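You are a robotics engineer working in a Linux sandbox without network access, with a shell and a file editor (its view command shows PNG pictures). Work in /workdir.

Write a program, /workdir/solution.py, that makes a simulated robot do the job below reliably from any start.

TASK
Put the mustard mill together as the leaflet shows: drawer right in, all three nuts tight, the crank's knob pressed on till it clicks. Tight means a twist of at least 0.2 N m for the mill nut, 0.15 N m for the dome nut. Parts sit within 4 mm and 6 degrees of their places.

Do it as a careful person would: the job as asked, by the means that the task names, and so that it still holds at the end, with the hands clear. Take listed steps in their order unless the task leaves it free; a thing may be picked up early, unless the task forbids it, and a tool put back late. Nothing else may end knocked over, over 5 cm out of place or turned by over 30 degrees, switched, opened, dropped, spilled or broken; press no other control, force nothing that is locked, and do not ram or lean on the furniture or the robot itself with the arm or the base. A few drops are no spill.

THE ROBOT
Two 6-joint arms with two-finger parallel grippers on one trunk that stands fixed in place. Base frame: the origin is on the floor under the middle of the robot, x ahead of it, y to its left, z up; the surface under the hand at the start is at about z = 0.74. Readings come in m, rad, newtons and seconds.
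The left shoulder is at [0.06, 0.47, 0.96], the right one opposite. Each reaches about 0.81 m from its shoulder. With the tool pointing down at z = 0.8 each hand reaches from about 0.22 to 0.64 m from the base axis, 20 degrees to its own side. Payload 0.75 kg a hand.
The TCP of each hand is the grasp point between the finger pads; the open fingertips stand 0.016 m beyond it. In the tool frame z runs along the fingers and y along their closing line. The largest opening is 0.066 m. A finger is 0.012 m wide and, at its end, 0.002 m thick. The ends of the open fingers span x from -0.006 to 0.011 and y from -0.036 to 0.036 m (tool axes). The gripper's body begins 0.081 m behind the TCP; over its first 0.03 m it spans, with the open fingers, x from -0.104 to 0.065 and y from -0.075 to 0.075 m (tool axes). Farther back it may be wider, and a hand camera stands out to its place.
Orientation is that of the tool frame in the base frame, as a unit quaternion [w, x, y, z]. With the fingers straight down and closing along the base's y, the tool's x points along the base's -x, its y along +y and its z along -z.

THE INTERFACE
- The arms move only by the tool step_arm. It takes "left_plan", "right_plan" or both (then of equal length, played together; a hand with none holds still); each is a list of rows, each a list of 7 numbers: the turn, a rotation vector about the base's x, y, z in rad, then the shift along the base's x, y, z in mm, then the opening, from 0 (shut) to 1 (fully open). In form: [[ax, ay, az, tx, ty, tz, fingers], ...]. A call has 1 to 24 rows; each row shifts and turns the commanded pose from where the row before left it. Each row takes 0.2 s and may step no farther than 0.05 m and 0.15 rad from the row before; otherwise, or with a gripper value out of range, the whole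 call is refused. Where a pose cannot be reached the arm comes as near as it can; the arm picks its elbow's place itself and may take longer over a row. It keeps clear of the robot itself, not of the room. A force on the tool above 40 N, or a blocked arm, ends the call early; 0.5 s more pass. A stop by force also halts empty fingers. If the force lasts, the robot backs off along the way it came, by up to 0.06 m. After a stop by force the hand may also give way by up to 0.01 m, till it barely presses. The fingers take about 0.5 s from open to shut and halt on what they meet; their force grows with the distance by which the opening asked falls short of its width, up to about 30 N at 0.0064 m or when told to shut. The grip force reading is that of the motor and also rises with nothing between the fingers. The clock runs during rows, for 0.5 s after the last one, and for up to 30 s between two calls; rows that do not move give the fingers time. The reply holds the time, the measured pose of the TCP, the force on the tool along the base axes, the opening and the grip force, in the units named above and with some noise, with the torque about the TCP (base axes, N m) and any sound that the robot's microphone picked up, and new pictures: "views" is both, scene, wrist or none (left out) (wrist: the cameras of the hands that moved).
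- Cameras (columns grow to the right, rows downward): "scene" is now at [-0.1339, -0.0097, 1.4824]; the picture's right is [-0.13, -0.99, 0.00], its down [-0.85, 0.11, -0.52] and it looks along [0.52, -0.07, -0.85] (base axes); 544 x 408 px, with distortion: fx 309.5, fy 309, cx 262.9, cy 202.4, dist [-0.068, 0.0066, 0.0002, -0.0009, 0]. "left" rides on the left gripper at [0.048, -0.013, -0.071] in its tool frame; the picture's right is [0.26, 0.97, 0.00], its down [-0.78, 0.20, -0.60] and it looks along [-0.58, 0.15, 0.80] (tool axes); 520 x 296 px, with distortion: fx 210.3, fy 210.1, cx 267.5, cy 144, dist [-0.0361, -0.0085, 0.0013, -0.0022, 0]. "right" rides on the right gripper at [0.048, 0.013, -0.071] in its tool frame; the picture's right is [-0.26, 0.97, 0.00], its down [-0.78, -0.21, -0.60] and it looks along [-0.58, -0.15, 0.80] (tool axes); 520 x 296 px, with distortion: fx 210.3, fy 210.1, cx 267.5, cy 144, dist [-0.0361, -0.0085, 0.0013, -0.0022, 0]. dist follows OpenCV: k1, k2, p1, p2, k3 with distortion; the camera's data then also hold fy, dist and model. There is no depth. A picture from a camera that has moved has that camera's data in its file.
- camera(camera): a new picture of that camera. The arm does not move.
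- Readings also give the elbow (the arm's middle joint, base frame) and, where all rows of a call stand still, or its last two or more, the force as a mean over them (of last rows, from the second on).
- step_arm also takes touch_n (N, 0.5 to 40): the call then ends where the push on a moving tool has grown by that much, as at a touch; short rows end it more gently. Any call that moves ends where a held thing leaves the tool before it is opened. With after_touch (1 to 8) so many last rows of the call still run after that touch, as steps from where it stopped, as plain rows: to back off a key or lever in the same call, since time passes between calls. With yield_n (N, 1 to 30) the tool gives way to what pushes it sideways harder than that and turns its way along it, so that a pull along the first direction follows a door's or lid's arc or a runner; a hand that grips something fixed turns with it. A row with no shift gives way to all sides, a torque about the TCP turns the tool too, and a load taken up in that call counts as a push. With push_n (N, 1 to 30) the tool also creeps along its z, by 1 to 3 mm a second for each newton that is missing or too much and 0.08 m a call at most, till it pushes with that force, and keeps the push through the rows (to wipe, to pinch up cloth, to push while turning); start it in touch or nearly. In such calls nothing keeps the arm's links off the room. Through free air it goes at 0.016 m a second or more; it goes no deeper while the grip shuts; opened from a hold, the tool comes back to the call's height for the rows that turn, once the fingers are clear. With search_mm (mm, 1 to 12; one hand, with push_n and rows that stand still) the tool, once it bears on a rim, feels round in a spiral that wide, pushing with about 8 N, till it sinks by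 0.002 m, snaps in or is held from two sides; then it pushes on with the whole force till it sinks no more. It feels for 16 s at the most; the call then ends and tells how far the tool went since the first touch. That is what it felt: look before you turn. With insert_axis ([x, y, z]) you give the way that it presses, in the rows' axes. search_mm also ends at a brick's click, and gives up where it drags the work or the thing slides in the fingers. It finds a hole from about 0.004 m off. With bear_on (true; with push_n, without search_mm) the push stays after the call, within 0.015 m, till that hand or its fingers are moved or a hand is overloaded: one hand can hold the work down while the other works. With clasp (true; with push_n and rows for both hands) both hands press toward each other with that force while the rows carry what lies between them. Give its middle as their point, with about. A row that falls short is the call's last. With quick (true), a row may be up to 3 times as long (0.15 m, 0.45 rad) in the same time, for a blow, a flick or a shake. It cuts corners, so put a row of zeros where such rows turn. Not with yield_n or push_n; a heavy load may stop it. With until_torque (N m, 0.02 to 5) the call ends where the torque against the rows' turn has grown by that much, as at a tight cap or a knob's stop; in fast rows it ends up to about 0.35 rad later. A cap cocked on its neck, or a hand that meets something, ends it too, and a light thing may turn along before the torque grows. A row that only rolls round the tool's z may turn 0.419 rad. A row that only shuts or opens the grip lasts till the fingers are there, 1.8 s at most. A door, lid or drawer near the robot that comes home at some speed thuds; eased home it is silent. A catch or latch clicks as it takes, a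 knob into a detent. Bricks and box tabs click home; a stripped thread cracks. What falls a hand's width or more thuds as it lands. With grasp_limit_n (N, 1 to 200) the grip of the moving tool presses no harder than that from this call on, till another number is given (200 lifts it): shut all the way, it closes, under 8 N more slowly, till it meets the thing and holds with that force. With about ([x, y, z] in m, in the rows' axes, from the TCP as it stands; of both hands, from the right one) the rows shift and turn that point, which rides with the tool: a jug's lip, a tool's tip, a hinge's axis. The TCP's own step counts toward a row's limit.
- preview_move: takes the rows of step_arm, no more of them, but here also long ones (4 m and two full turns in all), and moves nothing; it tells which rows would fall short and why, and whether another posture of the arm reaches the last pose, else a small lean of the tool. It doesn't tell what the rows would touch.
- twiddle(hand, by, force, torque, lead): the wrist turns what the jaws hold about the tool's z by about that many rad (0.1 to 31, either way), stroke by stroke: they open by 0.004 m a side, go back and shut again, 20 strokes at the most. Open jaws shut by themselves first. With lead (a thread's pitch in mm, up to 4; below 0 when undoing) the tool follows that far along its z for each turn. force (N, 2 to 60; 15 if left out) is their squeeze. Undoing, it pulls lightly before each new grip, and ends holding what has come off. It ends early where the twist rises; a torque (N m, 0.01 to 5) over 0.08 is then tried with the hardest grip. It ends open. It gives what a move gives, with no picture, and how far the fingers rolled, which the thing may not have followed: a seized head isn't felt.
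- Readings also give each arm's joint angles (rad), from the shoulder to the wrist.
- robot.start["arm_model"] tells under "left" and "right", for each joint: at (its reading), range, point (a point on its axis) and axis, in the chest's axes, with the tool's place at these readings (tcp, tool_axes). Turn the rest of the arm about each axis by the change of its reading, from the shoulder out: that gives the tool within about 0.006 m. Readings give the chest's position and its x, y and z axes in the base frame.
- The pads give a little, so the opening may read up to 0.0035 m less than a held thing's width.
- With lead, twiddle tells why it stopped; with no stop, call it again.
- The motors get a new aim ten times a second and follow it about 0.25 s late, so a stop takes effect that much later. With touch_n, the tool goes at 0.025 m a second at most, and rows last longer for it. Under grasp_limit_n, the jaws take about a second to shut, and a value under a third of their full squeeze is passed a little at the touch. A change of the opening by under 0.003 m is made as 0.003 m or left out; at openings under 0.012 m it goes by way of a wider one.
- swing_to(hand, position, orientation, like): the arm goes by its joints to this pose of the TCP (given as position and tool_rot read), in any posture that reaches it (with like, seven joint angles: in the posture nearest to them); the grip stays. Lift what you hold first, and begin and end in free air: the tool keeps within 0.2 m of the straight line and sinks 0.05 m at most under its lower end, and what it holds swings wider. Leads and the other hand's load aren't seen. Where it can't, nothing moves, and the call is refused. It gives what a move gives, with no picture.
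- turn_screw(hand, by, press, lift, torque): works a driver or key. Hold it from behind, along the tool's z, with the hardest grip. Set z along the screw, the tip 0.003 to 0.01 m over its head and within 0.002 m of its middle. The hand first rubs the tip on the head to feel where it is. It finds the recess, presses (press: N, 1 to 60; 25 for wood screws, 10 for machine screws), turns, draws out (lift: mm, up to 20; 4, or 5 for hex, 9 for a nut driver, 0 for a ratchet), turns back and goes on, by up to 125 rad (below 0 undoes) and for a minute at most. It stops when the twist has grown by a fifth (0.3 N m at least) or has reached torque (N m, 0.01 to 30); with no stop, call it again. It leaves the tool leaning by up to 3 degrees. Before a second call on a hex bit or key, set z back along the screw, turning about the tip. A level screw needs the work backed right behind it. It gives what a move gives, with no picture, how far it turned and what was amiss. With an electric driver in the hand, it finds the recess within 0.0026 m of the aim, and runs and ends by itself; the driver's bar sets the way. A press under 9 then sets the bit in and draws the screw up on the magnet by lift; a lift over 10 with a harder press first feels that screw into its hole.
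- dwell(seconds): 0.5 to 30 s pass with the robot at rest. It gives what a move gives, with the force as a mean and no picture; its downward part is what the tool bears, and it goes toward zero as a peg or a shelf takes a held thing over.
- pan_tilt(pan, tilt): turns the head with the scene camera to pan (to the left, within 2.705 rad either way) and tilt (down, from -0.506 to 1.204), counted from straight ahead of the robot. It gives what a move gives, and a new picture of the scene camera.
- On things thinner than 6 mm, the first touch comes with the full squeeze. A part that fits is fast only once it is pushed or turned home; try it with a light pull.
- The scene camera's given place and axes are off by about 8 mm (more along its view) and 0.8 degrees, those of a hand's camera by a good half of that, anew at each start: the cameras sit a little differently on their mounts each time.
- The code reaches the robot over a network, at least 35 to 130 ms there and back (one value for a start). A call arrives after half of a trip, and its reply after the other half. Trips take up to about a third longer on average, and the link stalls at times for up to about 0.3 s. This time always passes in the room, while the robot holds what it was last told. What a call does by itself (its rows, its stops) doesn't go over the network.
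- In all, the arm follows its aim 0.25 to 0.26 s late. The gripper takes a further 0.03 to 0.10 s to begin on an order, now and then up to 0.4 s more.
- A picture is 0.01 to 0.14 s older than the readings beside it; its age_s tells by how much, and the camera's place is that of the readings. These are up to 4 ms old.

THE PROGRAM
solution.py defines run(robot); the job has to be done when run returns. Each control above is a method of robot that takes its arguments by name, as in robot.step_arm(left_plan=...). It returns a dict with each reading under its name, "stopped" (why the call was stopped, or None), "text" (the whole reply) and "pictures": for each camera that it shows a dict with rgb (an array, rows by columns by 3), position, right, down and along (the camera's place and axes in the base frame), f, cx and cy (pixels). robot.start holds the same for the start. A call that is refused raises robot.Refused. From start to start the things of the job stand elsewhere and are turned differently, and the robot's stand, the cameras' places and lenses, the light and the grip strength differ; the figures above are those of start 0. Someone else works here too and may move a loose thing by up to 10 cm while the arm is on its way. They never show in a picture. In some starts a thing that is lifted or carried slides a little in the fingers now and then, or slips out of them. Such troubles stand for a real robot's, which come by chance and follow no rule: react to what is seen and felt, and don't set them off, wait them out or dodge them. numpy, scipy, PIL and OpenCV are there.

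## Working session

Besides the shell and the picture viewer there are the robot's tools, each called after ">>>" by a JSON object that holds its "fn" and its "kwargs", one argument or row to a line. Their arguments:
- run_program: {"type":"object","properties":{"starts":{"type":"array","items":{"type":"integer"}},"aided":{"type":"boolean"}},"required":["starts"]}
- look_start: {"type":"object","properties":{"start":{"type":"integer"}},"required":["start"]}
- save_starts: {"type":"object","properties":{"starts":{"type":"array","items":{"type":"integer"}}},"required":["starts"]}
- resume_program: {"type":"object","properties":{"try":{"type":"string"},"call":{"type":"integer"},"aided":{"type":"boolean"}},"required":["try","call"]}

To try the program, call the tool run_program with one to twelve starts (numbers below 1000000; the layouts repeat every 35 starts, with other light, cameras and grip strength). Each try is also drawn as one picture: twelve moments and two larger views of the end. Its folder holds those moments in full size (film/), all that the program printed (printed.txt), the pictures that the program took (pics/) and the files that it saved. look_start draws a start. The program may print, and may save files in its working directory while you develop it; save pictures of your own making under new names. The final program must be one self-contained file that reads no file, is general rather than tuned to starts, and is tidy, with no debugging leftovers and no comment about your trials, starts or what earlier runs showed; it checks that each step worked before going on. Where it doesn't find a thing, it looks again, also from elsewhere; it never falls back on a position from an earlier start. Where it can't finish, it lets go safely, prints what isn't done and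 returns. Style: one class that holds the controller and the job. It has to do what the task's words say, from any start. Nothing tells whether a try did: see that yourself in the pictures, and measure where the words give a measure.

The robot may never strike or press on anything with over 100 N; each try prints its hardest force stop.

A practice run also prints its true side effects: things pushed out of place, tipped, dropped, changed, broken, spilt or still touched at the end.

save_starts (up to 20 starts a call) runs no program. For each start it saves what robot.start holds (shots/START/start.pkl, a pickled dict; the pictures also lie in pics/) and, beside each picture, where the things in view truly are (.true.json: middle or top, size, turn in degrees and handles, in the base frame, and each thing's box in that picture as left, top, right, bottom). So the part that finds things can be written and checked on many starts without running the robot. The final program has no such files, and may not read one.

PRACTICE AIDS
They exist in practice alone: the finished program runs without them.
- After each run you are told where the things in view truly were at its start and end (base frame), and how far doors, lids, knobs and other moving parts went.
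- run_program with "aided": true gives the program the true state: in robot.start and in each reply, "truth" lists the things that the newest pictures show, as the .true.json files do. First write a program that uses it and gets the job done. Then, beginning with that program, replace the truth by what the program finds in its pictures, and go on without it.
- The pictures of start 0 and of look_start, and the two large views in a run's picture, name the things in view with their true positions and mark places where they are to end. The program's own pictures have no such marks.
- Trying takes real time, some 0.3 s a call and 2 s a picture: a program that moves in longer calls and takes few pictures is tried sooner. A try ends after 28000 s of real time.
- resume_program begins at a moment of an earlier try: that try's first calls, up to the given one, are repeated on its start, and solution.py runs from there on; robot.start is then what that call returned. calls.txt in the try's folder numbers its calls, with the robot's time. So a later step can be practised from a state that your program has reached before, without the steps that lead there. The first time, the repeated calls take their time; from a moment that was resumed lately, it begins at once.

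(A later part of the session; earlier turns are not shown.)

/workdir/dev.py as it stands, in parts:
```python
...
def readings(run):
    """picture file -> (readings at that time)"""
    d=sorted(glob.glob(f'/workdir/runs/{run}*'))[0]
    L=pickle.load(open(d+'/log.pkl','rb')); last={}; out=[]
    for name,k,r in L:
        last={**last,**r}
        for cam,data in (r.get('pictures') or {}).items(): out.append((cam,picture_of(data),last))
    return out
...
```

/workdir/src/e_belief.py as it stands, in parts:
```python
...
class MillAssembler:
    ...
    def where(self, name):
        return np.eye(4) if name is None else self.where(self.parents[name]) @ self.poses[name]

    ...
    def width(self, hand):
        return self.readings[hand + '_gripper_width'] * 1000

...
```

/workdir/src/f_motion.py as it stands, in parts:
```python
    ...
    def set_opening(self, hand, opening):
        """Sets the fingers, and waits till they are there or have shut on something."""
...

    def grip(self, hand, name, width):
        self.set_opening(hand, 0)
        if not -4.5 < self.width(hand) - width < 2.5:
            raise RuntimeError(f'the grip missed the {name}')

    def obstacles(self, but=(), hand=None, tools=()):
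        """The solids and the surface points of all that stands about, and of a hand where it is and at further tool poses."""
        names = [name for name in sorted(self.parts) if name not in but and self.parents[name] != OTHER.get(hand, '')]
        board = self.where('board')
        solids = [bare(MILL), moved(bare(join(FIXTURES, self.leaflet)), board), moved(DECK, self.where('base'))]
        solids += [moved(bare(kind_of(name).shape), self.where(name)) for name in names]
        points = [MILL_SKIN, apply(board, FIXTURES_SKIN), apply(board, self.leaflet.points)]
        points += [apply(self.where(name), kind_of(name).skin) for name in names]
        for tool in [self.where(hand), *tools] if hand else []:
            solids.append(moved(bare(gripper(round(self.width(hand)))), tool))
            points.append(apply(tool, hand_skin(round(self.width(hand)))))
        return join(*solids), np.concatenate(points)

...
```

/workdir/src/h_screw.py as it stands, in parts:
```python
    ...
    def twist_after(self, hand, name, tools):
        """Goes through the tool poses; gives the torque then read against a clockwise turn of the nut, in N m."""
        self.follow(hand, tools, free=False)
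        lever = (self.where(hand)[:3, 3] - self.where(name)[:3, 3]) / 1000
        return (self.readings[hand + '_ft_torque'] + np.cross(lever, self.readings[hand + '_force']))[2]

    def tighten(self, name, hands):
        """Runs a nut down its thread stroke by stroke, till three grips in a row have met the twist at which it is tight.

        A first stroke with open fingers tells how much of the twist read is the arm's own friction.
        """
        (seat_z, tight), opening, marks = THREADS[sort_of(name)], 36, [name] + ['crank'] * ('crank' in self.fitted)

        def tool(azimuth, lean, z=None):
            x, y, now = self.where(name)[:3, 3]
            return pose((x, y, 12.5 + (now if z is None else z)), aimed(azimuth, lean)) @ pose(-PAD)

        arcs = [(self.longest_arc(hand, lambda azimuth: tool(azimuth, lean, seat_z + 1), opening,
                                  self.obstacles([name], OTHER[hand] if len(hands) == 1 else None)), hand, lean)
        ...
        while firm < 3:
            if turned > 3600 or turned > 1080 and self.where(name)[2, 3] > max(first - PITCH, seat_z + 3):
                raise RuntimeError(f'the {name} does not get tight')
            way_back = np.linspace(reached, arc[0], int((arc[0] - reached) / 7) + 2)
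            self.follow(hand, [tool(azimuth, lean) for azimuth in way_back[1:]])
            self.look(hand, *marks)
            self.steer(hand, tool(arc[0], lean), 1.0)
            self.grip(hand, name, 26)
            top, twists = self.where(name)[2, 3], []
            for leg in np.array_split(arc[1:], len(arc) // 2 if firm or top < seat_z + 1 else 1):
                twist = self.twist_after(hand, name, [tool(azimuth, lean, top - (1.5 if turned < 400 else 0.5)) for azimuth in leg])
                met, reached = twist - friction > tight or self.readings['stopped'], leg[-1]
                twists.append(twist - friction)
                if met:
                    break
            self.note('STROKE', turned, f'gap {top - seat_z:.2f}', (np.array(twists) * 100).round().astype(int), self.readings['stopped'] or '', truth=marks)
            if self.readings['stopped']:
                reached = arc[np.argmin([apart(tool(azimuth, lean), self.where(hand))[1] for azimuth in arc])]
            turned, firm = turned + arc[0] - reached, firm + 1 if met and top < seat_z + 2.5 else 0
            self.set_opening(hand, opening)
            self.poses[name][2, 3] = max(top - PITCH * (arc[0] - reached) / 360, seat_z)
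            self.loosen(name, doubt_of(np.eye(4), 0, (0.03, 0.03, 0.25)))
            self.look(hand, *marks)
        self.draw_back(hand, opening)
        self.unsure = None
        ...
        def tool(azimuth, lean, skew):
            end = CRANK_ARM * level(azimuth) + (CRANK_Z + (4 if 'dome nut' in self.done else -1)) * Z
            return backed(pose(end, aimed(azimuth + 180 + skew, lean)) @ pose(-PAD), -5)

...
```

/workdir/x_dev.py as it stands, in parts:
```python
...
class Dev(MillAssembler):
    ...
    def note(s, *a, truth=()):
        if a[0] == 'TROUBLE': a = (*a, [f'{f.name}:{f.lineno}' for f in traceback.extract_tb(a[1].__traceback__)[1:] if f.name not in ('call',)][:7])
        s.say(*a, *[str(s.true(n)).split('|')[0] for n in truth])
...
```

```bash
cd /workdir && for kv in 0:759 2:866 6:803 26:676 7:981 8:969; do k=${kv%:*}; n=${kv#*:}; awk -v n=$n '$1>=n && $1<=n+7 {printf "%s ", $2}' runs/037_start$k/calls.txt; echo; done; echo; awk '$1>=732 && $1<=757 {printf "%s %s%s| ", $1, $2, substr($4,1,1)}' runs/037_start0/calls.txt; echo; for k in 0 2 6 16 21 26 32 7 1 8; do echo == $k; grep "STROKE\|friction" runs/037_start$k/log.txt | awk '/friction/{print "  F",$4,$5,$6,$7,substr($8,1,5)} /STROKE/{l[NR]=$0}; /STROKE.*\[ ?-?[0-9]+ +-?[0-9]/{print}; /STROKE.*gap (0|-)[.0-9]* \[ ?-?[0-9]+\]/{print}' | sed 's/^\[[0-9]* [0-9]*s\] STROKE//; s/ mill nut [12]: true//; s/ dome nut: true//; s/crank: true.*//; s/tilt.*//; s/stopped in row.*measured one/SLIP/; s/  */ /g' | cut -c1-110; done
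```

```text
1273.5 1274.6 1275.3 1276.2 1276.9 1277.8 1279.1 1281.5 
1492.4 1493.9 1494.9 1495.7 1496.5 1497.5 1498.3 1499.3 
1413.8 1415.7 1416.9 1418.0 1419.1 1420.3 1421.1 1422.0 
1230.5 1231.6 1232.5 1233.3 1234.2 1235.2 1236.3 1238.8 
1721.0 1722.1 1723.0 1723.8 1724.8 1725.9 1726.7 1729.1 
1546.0 1547.5 1548.3 1549.0 1549.8 1550.7 1551.5 1553.9 

732 1229.3s| 733 1229.4c| 734 1234.0s| 735 1234.0c| 736 1235.1s| 737 1236.0s| 738 1241.0s| 739 1241.9s| 740 1242.0c| 741 1246.3s| 742 1246.4c| 743 1247.5s| 744 1248.4s| 745 1253.4s| 746 1254.1s| 747 1254.2c| 748 1258.5s| 749 1258.6c| 750 1259.7s| 751 1260.5s| 752 1261.2s| 753 1262.0s| 754 1262.9s| 755 1268.1s| 756 1269.0s| 757 1269.1c| 
== 0
 F right 15 125 -25 0.117
 1950 gap 0.75 [-3 3 -2 -1 -5 1 2 3 7 4 3 -1 0 0 0] [ 0. -54. 142.] yaw -159.0 
 2100 gap 0.24 [ 5 4 5 3 10 24] [ 0. -54. 142.] yaw 141.0 
 2160 gap 0.14 [37] [ 0. -54. 142.] yaw 134.0 
 2170 gap 0.29 [31] [ 0. -54. 142.] yaw 134.0 
 F left 50 10 -100 0.181
 F left 50 10 -100 0.136
 110 gap 0.92 [11 10 12 2 2 -4 0 -1 9 10 6] [ 0. 54. 143.] yaw -82.0 
 330 gap 0.18 [ 11 18 6 6 -6 -10 2 11 20 33] [ 0. 54. 142.] yaw 79.0 
 430 gap -0.06 [39] [ 0. 54. 142.] yaw 78.0 
 440 gap -0.29 [39] [ 0. 54. 142.] yaw 77.0 
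 F right 25 105 -20 0.088
 2125 gap 0.99 [ 8 6 11 8 7 2 8 6 28] [ 0. 0. 173.] yaw -139.0 
 2215 gap 0.73 [17 16 31] [ 0. 0. 173.] yaw -147.0 
 2245 gap 0.85 [30] [ 0. 0. 173.] yaw -149.0 
== 2
 F right 0 180 30 0.183
 1650 gap 0.79 [ 7 -3 -2 -1 5 3 2 6 6 7 -2 4 -1 -4 1] [ 0. -54. 143.] yaw -45.0 
 1800 gap 0.36 [-7 -6 1 6 3 4 6 1 2 0 4 3 -2 1 -4] [ 0. -54. 143.] yaw 166.0 
 1950 gap -0.03 [ 2 0 5 -5 -5 5 0 7 0 2 2 1 1 -2 -2] [ 0. -54. 142.] yaw 16.0 
 2100 gap -0.47 [ 5 5 -7 7 5 3 15 29] [ 0. -54. 142.] yaw -64.0 
 2180 gap -0.12 [17 17 38] [ 0. -54. 142.] yaw -71.0 
 2210 gap -0.27 [29] [ 0. -54. 142.] yaw -71.0 
 F right 25 110 -25 0.110
 2025 gap 0.62 [-1 5 2 3 4 0 2 -2 -1 2 6 3 12 13] [ -1. 56. 142.] yaw 2.0 
 F right 25 110 -25 0.111
 0 gap -0.96 [26] [ -1. 56. 142.] yaw -6.0 
 10 gap -0.02 [20] [ -1. 56. 142.] yaw -6.0 
 20 gap -0.13 [20 38] [ -1. 56. 142.] yaw -13.0 
 F right 45 120 30 0.170
 1890 gap 0.99 [ 9 10 6 2 2 -1 -2 -9 -4] [ -1. 1. 174.] yaw 80.0 
 1980 gap 0.74 [ 8 8 7 0 4 -1 -8 -7 0] [ 0. 1. 173.] yaw -12.0 
 2070 gap 0.38 [ 7 5 9 6 -4 -3 -4 -8 -6] [ -1. 1. 173.] yaw -102.0 
 2160 gap -0.00 [ 7 3 7 14 22] [ -1. 1. 173.] yaw -152.0 
 2210 gap -0.01 [12 34] [ -1. 2. 173.] yaw -154.0 
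 2230 gap 0.10 [17 31] [ -1. 1. 173.] yaw -154.0 
== 6
 F right 0 180 30 0.184
 1650 gap 0.77 [ 2 1 -2 3 0 0 1 1 -2 -5 8 -4 0 0 0] [ 0. -54. 143.] yaw -66.0 
 1800 gap 0.25 [-3 10 6 2 5 7 3 9 -3 6 -1 0 -5 -6 0] [ 0. -54. 143.] yaw 138.0 
 1950 gap -0.01 [-10 -1 5 6 1 7 8 7 -3 6 -2 3 -4 -2 -3] [ 0. -54. 142.] yaw -14.0 
 2100 gap -0.40 [ 1 4 -2 2 8 22] [ -1. -54. 142.] yaw -73.0 
 2160 gap 0.61 [28] [ -1. -54. 142.] yaw -80.0 
 2170 gap 0.83 [32] [ -1. -54. 142.] yaw -80.0 
 F right 15 135 -15 0.102
 F right 15 130 -20 0.096
 300 gap 0.75 [5 4 2 4 0 2 3 0 1 5 2 4 5 3 2] [ -1. 54. 143.] yaw 146.0 
 450 gap 0.16 [5 4 7 4 4 6 0 6 6 5 4 6 4 7 6] [ -1. 54. 142.] yaw -4.0 
 600 gap -0.09 [ 3 4 4 4 7 4 9 25] [ -1. 54. 142.] yaw -84.0 
 680 gap -0.62 [10 19 31] [ -1. 54. 142.] yaw -91.0 
 710 gap -0.06 [22] [ -1. 54. 142.] yaw -94.0 
 F right 0 80 -70 0.182
 2250 gap 1.40 [13 23] [ -2. -1. 173.] yaw -45.0 
 2270 gap 1.45 [13 20 28] [ -3. -1. 173.] yaw -51.0 
== 16
 F right 0 180 30 0.163
 1650 gap 0.92 [4 0 5 7 6 2 5 1 6 6 0 1 4 0 2] [ 0. -54. 143.] yaw 90.0 
 1800 gap 0.53 [-1 3 3 6 3 11 10 5 2 8 5 3 3 1 2] [ 0. -54. 143.] yaw -59.0 
 1950 gap -0.09 [ 2 6 0 5 6 -2 -1 -1 -3 2 4 1 1 4 3] [ 1. -54. 142.] yaw 153.0 
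 2100 gap -0.35 [-1 4 3 7 3 9 23] [ 1. -54. 142.] yaw 85.0 
 2170 gap 0.21 [22] [ 1. -54. 142.] yaw 76.0 
 2180 gap 0.10 [40] [ 1. -54. 142.] yaw 71.0 
 F right 15 120 -30 0.075
 1950 gap 0.96 [12 9 15 0 10 6 9 7 4 9 3 6 9 6 4] [ 1. 56. 142.] yaw -45.0 
 2100 gap 0.39 [ 8 12 9 11 8 10 17 23] [ 1. 56. 142.] yaw -125.0 
 2180 gap -0.08 [30] [ 1. 56. 142.] yaw -132.0 
 2190 gap -0.01 [46] [ 1. 56. 142.] yaw -138.0 
 F right 0 -15 -125 0.228
 2200 gap 0.43 [ 8 30] [ 2. 4. 173.] yaw 100.0 
 2220 gap 1.15 [17 16 44] [ 1. 4. 173.] yaw 95.0 
 2250 gap 1.56 [17 13 33] [ 1. 4. 173.] yaw 93.0 
== 21
 F right 50 100 -25 0.149
 2000 gap 0.60 [10 14 5 -2 4 -7 -9 -2 -2 8 6 9 -7] [ 0. -55. 142.] yaw -13.0 
 2125 gap 0.17 [ 16 16 13 5 -3 -14 -10 -4 2 18 29] [ 1. -55. 142.] yaw -115.0 
 2235 gap -0.24 [27] [ 0. -55. 142.] yaw -119.0 
 2245 gap 0.08 [37] [ 0. -55. 142.] yaw -122.0 
 F left 45 10 -95 0.139
 1995 gap 0.62 [17 12 12 8 -6 -2 4 6 9 9 11] [ 0. 55. 142.] yaw 104.0 
 2100 gap 0.17 [21] [ 0. 55. 142.] yaw 94.0 
 2110 gap 0.05 [12 18 33] [ 0. 55. 142.] yaw 60.0 
 2140 gap -0.10 [47] [ 0. 55. 142.] yaw 52.0 
 F right 50 85 -5 0.112
 2070 gap 0.95 [ 6 9 3 -1 2 3 3 6 9] [ 2. 2. 173.] yaw 76.0 
 2160 gap 0.66 [ 7 5 5 18 35] [ 0. 2. 173.] yaw 28.0 
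 2210 gap 0.52 [13 29] [ 0. 2. 173.] yaw 20.0 
 2230 gap 0.63 [30] [ 0. 1. 173.] yaw 11.0 
== 26
 F right 45 110 -35 0.123
 2030 gap 0.54 [ 8 5 3 2 6 -2 -4 -4 0 0 4 14 31] [ 0. -54. 142.] yaw 1.0 
 2160 gap 0.02 [46] [ 0. -54. 142.] yaw -2.0 
 2170 gap 0.21 [36] [ 0. -54. 142.] yaw -3.0 
 F left 50 -5 -85 0.126
 F left 50 -5 -80 0.150
 1875 gap 0.84 [ 3 5 1 -6 -3 -1 3 7] [ 2. 53. 142.] yaw -121.0 
 1950 gap 0.48 [10 13 3 1 16 21] [ 2. 53. 142.] yaw -161.0 
 2010 gap 0.29 [19 21] [ 2. 53. 142.] yaw -161.0 
 2030 gap 0.29 [21] [ 2. 53. 142.] yaw -161.0 
 F right 50 100 25 0.152
 2175 gap 0.72 [-2 21 35] [ 2. 1. 173.] yaw -153.0 
 2205 gap 0.54 [41] [ 0. -1. 173.] yaw -161.0 
 2215 gap 0.59 [40] [ 1. -1. 173.] yaw -161.0 
== 32
 F right 0 180 30 0.160
 1800 gap 0.91 [ 8 4 6 8 7 9 -1 0 8 -1 6 0 1 1 -2] [ 0. -54. 143.] yaw 46.0 
 1950 gap 0.18 [ 3 6 6 3 2 3 5 6 7 0 4 3 -3 0 1] [ 1. -54. 142.] yaw -104.0 
 2100 gap -0.19 [ 5 9 11 -2 12 25] [ 1. -53. 142.] yaw -164.0 
 2160 gap 0.26 [38] [ 1. -53. 142.] yaw -172.0 
 2170 gap 0.45 [32] [ 1. -53. 142.] yaw -172.0 
 F left 25 30 -120 0.095
 1950 gap 0.99 [-2 -1 7 3 1 4 4 4 1 4 1 -2 6 5 6] [ 1. 56. 142.] yaw -104.0 
 2100 gap 0.46 [ 6 6 4 9 4 1 9 18 37] [ 1. 56. 142.] yaw 168.0 
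 2190 gap 0.10 [34] [ 1. 56. 142.] yaw 166.0 
 2200 gap -0.11 [36] [ 1. 56. 142.] yaw 164.0 
 F right 30 115 -10 0.125
 2250 gap 1.08 [17 30] [ -1. 1. 173.] yaw 114.0 
 2270 gap 1.15 [ 1 36] [ 0. 2. 173.] yaw 113.0 
== 7
 F right 40 115 -35 0.134
 2100 gap 0.51 [ 8 7 3 2 -2 -2 -3 6 24] [ -1. -55. 142.] yaw 72.0 
 2190 gap 0.29 [43] [ -1. -56. 142.] yaw 66.0 
 2200 gap 0.45 [46] [ -1. -56. 142.] yaw 66.0 
 F left 45 25 -110 0.135
 2025 gap 0.84 [13 19 9 9 15 7 -5 -4 3 3 7 13 9 -1] [ 1. 52. 142.] yaw -70.0 
 2160 gap 0.30 [12 24] [ 1. 52. 142.] yaw -90.0 
 2180 gap 0.24 [30] [ 2. 52. 142.] yaw -93.0 
 2190 gap 0.22 [21] [ 1. 53. 142.] yaw -93.0 
 F right 45 105 -10 0.173
 F right 45 105 5 0.152
 2000 gap 0.99 [32] [ 1. -1. 173.] yaw -5.0 
 2010 gap 0.93 [32] [ 0. -1. 173.] yaw -9.0 
 2020 gap 0.97 [21 42] [ 1. -1. 173.] yaw -18.0 
== 1
 F right 45 100 -25 0.147
 2000 gap 0.86 [10 4 12 10 0 -7 -3 5 9 4 7 9 -2] [ 0. -54. 142.] yaw 18.0 
 2125 gap 0.39 [ 13 15 15 9 4 -12 2 4 0 7 21] [ 0. -54. 142.] yaw -86.0 
 2235 gap -0.01 [30] [ 0. -54. 142.] yaw -94.0 
 2245 gap 0.08 [35] [ 0. -54. 142.] yaw -99.0 
 F left 50 15 -95 0.132
 1980 gap 0.67 [ 1 8 -3 2 -4 -4 6 10 6 10 11] [ -1. 55. 142.] yaw -109.0 
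 2090 gap 0.38 [10 1 7 -1 3 3 12 7 19 31] [ -1. 55. 142.] yaw 176.0 
 2190 gap 0.15 [48] [ -1. 55. 142.] yaw 175.0 
 2200 gap 0.08 [48] [ -1. 56. 142.] yaw 175.0 
 F right 50 90 -5 0.156
 2185 gap 0.83 [ 5 13 34] [ -1. 3. 173.] yaw 101.0 
 2215 gap 0.62 [ 8 4 3 0 6 22 17 4 33] [ -1. 2. 173.] yaw 50.0 
 2305 gap 0.42 [18 4 24] [ -1. 2. 173.] yaw 50.0 
== 8
 F right 45 100 -25 0.134
 2125 gap 0.95 [ 5 2 0 -2 -6 -9 -5 -2 -4 0 5 4 -5] [ -1. -55. 142.] yaw -130.0 
 2250 gap 0.50 [ 3 9 20 28] [ -1. -55. 142.] yaw -164.0 
 2290 gap 0.54 [38] [ -1. -55. 142.] yaw -165.0 
 2300 gap 0.62 [35] [ -1. -55. 142.] yaw -165.0 
 F left 45 15 -95 0.110
 1870 gap 0.63 [ 5 2 3 11 -1 -7 -2 0 1 2 7] [ 1. 53. 142.] yaw -23.0 
 1980 gap 0.27 [ 9 8 14 16 6 -3 1 -3 1 11 32] [ 1. 53. 142.] yaw -139.0 
 2090 gap -0.04 [12 29] [ 1. 54. 142.] yaw -140.0 
 2110 gap -0.06 [14 22] [ 1. 54. 142.] yaw -140.0 
 F right 50 90 -5 0.171
 F right 50 90 20 0.110
 1960 gap 0.92 [ 6 7 6 -3 -6 0 3] [ 1. 0. 174.] yaw -36.0 
 2030 gap 0.71 [ 5 3 3 -4 -5 4 2] [ 2. 1. 173.] yaw -109.0 
 2100 gap 0.55 [10 5 0 3 -5 2 4] [ 2. 1. 173.] yaw -177.0 
 2170 gap 0.26 [ 8 3 1 3 4 11 23] [ 0. 0. 173.] yaw 125.0 
 2240 gap 0.11 [25] [ 0. 0. 173.] yaw 124.0 
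 2250 gap 0.23 [21 36] [ -1. 0. 173.] yaw 118.0 
```

```bash
cd /workdir && grep -h "heard" runs/037_*/log.txt | sed 's/.*REPLY//' | sort | uniq -c | cut -c1-200; for k in 3 8; do grep "STROKE\|friction" runs/036_start$k/log.txt | awk '/friction/{print substr($0,1,170)} /STROKE.*gap (0|-)/{print}' | sed 's/^\[[0-9]* [0-9]*s\] STROKE//; s/ mill nut [12]: true//; s/ dome nut: true//; s/crank: true.*//; s/tilt.*//; s/stopped in row.*measured one/SLIP/; s/  */ /g' | cut -c1-150; done | tail -48
```

```text
     10  {'heard': 'snap'}
[438 865s] friction right 0 180 30 [12.8 15.2 19.3 17.8 19.2 22.1 15.6 16.5 13.2 12.5]
 1950 gap 0.41 [ 7 9 3 3 -3 -1 2 5 2 -3] [ 1. -54. 143.] yaw -15.0 
 2100 gap 0.02 [ 1 6 0 1 -1 -12 -3 0 -2 3] [ 1. -54. 142.] yaw -165.0 
 2220 gap -0.22 [10 8 8 8 4 0 36 27] [ 1. -54. 142.] yaw 87.0 
 2370 gap -0.07 [ 8 28 13 33 11 27 7 27 4 30] [ 1. -54. 142.] yaw 85.0 
[871 1495s] friction left 50 5 -100 [13.7 10.2 6.1 11.6 13. 11.6 19.8]
 1995 gap 0.88 [11 6 2 -7 -3 3 -3] [ 1. 55. 143.] yaw 81.0 
 2100 gap 0.46 [14 10 3 -8 1 4 0] [ 0. 55. 142.] yaw -25.0 
 2175 gap 0.06 [10 4 3 16 27] [ 0. 56. 142.] yaw -105.0 
 2205 gap -0.08 [48 20] [ 0. 56. 142.] yaw -109.0 
[1421 2219s] friction right 50 115 15 [18.8 17. 6. 9.7 -3.1 6.9 14.2]
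[399 718s] friction right 45 100 -25 [ 8.4 12.9 11.3 8.8 11.7 16.5 15.4 18.5]
 2250 gap 0.76 [ 7 5 4 -4 2 0 7 9] [ 1. -54. 142.] yaw -132.0 
 2375 gap 0.40 [37 5 28 -2 26 8 34 8] [ 0. -54. 142.] yaw -140.0 
[833 1302s] friction right 45 105 -20 [19.6 15.3 11.6 0.8 9.6 12.4 13.5 18.4]
 35 gap 0.36 [20 15] [ -2. -58. 142.] yaw -143.0 
 70 gap 0.25 [26 14] [ -2. -58. 142.] yaw -143.0 
[902 1399s] friction left 50 15 -95 [11.2 8.6 10.8 6.4 13.1 9.1 -0.4]
 2200 gap 0.85 [19 12 0 1 5 33 30] [ 2. 51. 142.] yaw -131.0 
 2265 gap 0.39 [23 11 30 25] [ 1. 52. 142.] yaw -134.0 
[1336 1970s] friction right 50 95 -5 [11. 16.7 6.8 13. 10.9 21.7 13.6]
[1514 2253s] friction right 50 95 0 [13. 8.1 3.3 12.9 13.8 15.7]
[1871 2745s] friction right 50 95 -5 [14.5 12.5 1.2 14.2 17.5 22.2 19.8]
[1963 2910s] friction right 50 95 -5 [17.8 9.9 7.3 10. 14.1 15.1 19.2]
[2058 3102s] friction right 50 95 -5 [13.6 12.7 6.2 9.7 15.4 16.4 -1.1]
```

```bash
cd /workdir && python3 - <<'E'
p='src/f_motion.py'; s=open(p).read()
old=s[s.index("    def grip(self"):s.index("    def obstacles(")]
new='''    def grip(self, hand, name, width):
        for _ in range(3):
            self.set_opening(hand, 0)
            if -4.5 < self.width(hand) - width < 2.5:
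                return
        raise RuntimeError(f'the grip missed the {name}')

'''
s=s.replace(old,new); open(p,'w').write(s)
p='src/h_screw.py'; s=open(p).read()
old=s[s.index("            top, twists = "):s.index("            self.note('STROKE'")]
new='''            top, twists = self.where(name)[2, 3], []
            legs = np.array_split(arc[1:], len(arc) // 2 if firm or top < seat_z + 1 else 1)
            for count, leg in enumerate(legs):
                twist = self.twist_after(hand, name, [tool(azimuth, lean, top - (1.5 if turned < 400 else 0.5)) for azimuth in leg])
                met, reached = twist - friction > tight and count >= min(2 * firm, len(legs) // 2) or self.readings['stopped'], leg[-1]
                twists.append(twist - friction)
                if met:
                    break
'''
s=s.replace(old,new)
s=s.replace("""        A first stroke with open fingers tells how much of the twist read is the arm's own friction.
""","""        A first stroke with open fingers tells how much of the twist read is the arm's own friction. As that varies along the arc,
        each of the three grips has to meet the twist farther along it.
""")
open(p,'w').write(s)
E
for k in 2 6 16 32; do echo == $k; grep -B5 -A3 "TROUBLE the crank is not" runs/037_start$k/log.txt | grep -v CHECK | sed 's/; board[^;]*//; s/right 0.*mm 0..d; mill/mill/' | cut -c1-190; done
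```

```text
== 2
[1309 2170s] look r mill 0.65/290 1.8mm 0.4d; crank 0.72/128 0.4mm 0.8d
[1313 2174s] look r mill 0.68/341 0.7mm 0.3d; crank 0.65/129 0.2mm 0.4d
[1318 2181s] REPLY {'stopped': 'stopped in row 10 (right hand): the held thing left the tool; the commanded pose is now the measured one', 'stopped in row 10 (right hand)': 'the held thing l
[1319 2181s] look r mill 0.66/418 1.5mm 0.5d; crank 0.48/86 6.2mm 9.0d
[1322 2185s] look r mill 0.56/371 0.6mm 0.1d; crank! 0.41/127 3.1mm 4.5d
[1322 2185s] TROUBLE the crank is not where it was ['point_crank:2015', 'point_crank:1649', 'check_crank:1640']
[1327 2199s] LEAD ('right', 70, 30) 14.668011268920019 23
[1329 2204s] look r mill 0.68/345 1.9mm 0.3d; crank 0.81/92 7.4mm 11.4d
[1332 2207s] look r mill 0.72/396 1.2mm 0.7d; crank 0.87/128 0.4mm 1.5d
== 6
[1233 2175s] look r mill 0.55/310 0.5mm 0.6d; crank 0.64/122 0.8mm 0.8d
[1238 2180s] look r mill 0.53/394 0.4mm 0.4d; crank 0.65/111 0.4mm 1.0d
[1244 2187s] REPLY {'stopped': 'stopped in row 4 (right hand): the held thing left the tool; the commanded pose is now the measured one', 'stopped in row 4 (right hand)': 'the held thing lef
[1245 2187s] look r mill 0.50/466 0.2mm 0.3d; crank 0.47/58 4.3mm 7.1d
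[1248 2192s] look r mill 0.48/394 0.8mm 0.3d; crank! 0.37/113 1.1mm 1.8d
[1248 2192s] TROUBLE the crank is not where it was ['point_crank:2015', 'point_crank:1649', 'check_crank:1640']
[1252 2206s] LEAD ('right', 45, -30) 18.61791315353691 27
[1255 2214s] look r mill 0.54/327 0.8mm 0.4d; crank 0.71/125 9.1mm 13.7d
[1257 2217s] look r mill 0.54/373 0.7mm 0.4d; crank 0.65/113 0.6mm 1.5d
[1263 2226s] REPLY {'stopped': 'stopped in row 7 (right hand): the held thing left the tool; the commanded pose is now the measured one', 'stopped in row 7 (right hand)': 'the held thing lef
[1264 2226s] look r mill 0.56/445 0.3mm 0.3d; crank! 0.43/56 2.9mm 3.6d
[1267 2230s] look r mill 0.50/363 1.4mm 0.3d; crank! 0.38/131 4.7mm 7.3d
[1267 2230s] TROUBLE the crank is not where it was ['point_crank:2015', 'point_crank:1649', 'check_crank:1640']
[1271 2244s] LEAD ('right', 70, 30) 12.665986642029539 20
[1273 2250s] look r mill 0.62/342 0.7mm 1.0d; crank 0.78/100 4.7mm 7.3d
[1278 2254s] look r mill 0.63/391 1.0mm 0.4d; crank 0.62/122 0.7mm 0.8d
== 16
[1261 2100s] look r mill 0.68/462 2.2mm 0.4d; crank 0.73/118 1.4mm 1.4d
[1266 2104s] look r mill 0.68/459 0.4mm 0.3d; crank 0.66/116 0.4mm 0.4d
[1270 2110s] REPLY {'stopped': 'stopped in row 4 (right hand): the held thing left the tool; the commanded pose is now the measured one', 'stopped in row 4 (right hand)': 'the held thing lef
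[1271 2110s] look r mill 0.68/512 0.3mm 0.2d; crank! 0.24/71 0.6mm 0.7d
[1274 2114s] look r mill 0.57/374 0.9mm 0.2d; crank! 0.37/138 7.2mm 11.3d
[1274 2114s] TROUBLE the crank is not where it was ['point_crank:2015', 'point_crank:1649', 'check_crank:1640']
[1277 2125s] LEAD ('right', 45, 15) 17.726662588154305 37
[1280 2132s] look r mill 0.69/414 1.7mm 0.3d; crank 0.66/122 2.1mm 3.0d
[1283 2135s] look r mill 0.71/430 0.8mm 0.3d; crank 0.63/112 0.2mm 0.4d
== 32
[859 1478s] MOVED crank: true [-23.  35. 159.] yaw 125.0 tilt 16 | believed [-25.4  33.7 168.7] tilt 3.5 yaw 127 [4.1 2.7]
[859 1478s] PLAN crank left mill [  0.    0.  153.2] cost 1.0 pick az -49 lean 38 place az -50 lean 35
[863 1490s] look l left 0.94/145 0.1mm 0.1d; mill 0.65/264 1.3mm 0.5d; crank 0.63/174 0.9mm 2.2d
[868 1494s] look l left 0.91/145 0.1mm 0.1d; mill 0.67/264 0.8mm 0.4d; crank! 0.37/198 1.1mm 0.9d
[868 1494s] TROUBLE the crank is not where it was ['put_on:1861', 'move:2009', 'move:1507', 'pick:1418']
[876 1512s] look l left 0.92/145 0.1mm 0.1d; mill 0.59/513 0.6mm 0.6d
[879 1524s] look r mill 0.69/572 2.5mm 0.6d
[882 1535s] look l left 0.93/145 0.1mm 0.1d; mill 0.61/709 1.5mm 0.5d
--
[1226 2093s] look r mill 0.61/317 1.0mm 0.6d; crank 0.69/109 0.8mm 1.5d
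[1231 2097s] look r mill 0.62/338 1.0mm 0.7d; crank 0.72/105 0.3mm 1.9d
[1236 2104s] REPLY {'stopped': 'stopped in row 4 (right hand): the held thing left the tool; the commanded pose is now the measured one', 'stopped in row 4 (right hand)': 'the held thing lef
[1237 2104s] look r mill 0.60/418 0.9mm 0.3d; crank 0.51/70 4.2mm 6.4d
[1240 2108s] look r mill 0.57/342 1.2mm 0.3d; crank! 0.44/116 5.7mm 8.9d
[1240 2108s] TROUBLE the crank is not where it was ['point_crank:2015', 'point_crank:1649', 'check_crank:1640']
[1244 2121s] LEAD ('right', 45, -30) 15.568680246998952 20
[1247 2129s] look r mill 0.62/331 0.8mm 0.5d; crank 0.76/108 6.3mm 9.0d
[1252 2134s] look r mill 0.65/354 1.1mm 0.5d; crank 0.78/107 0.2mm 0.3d
```

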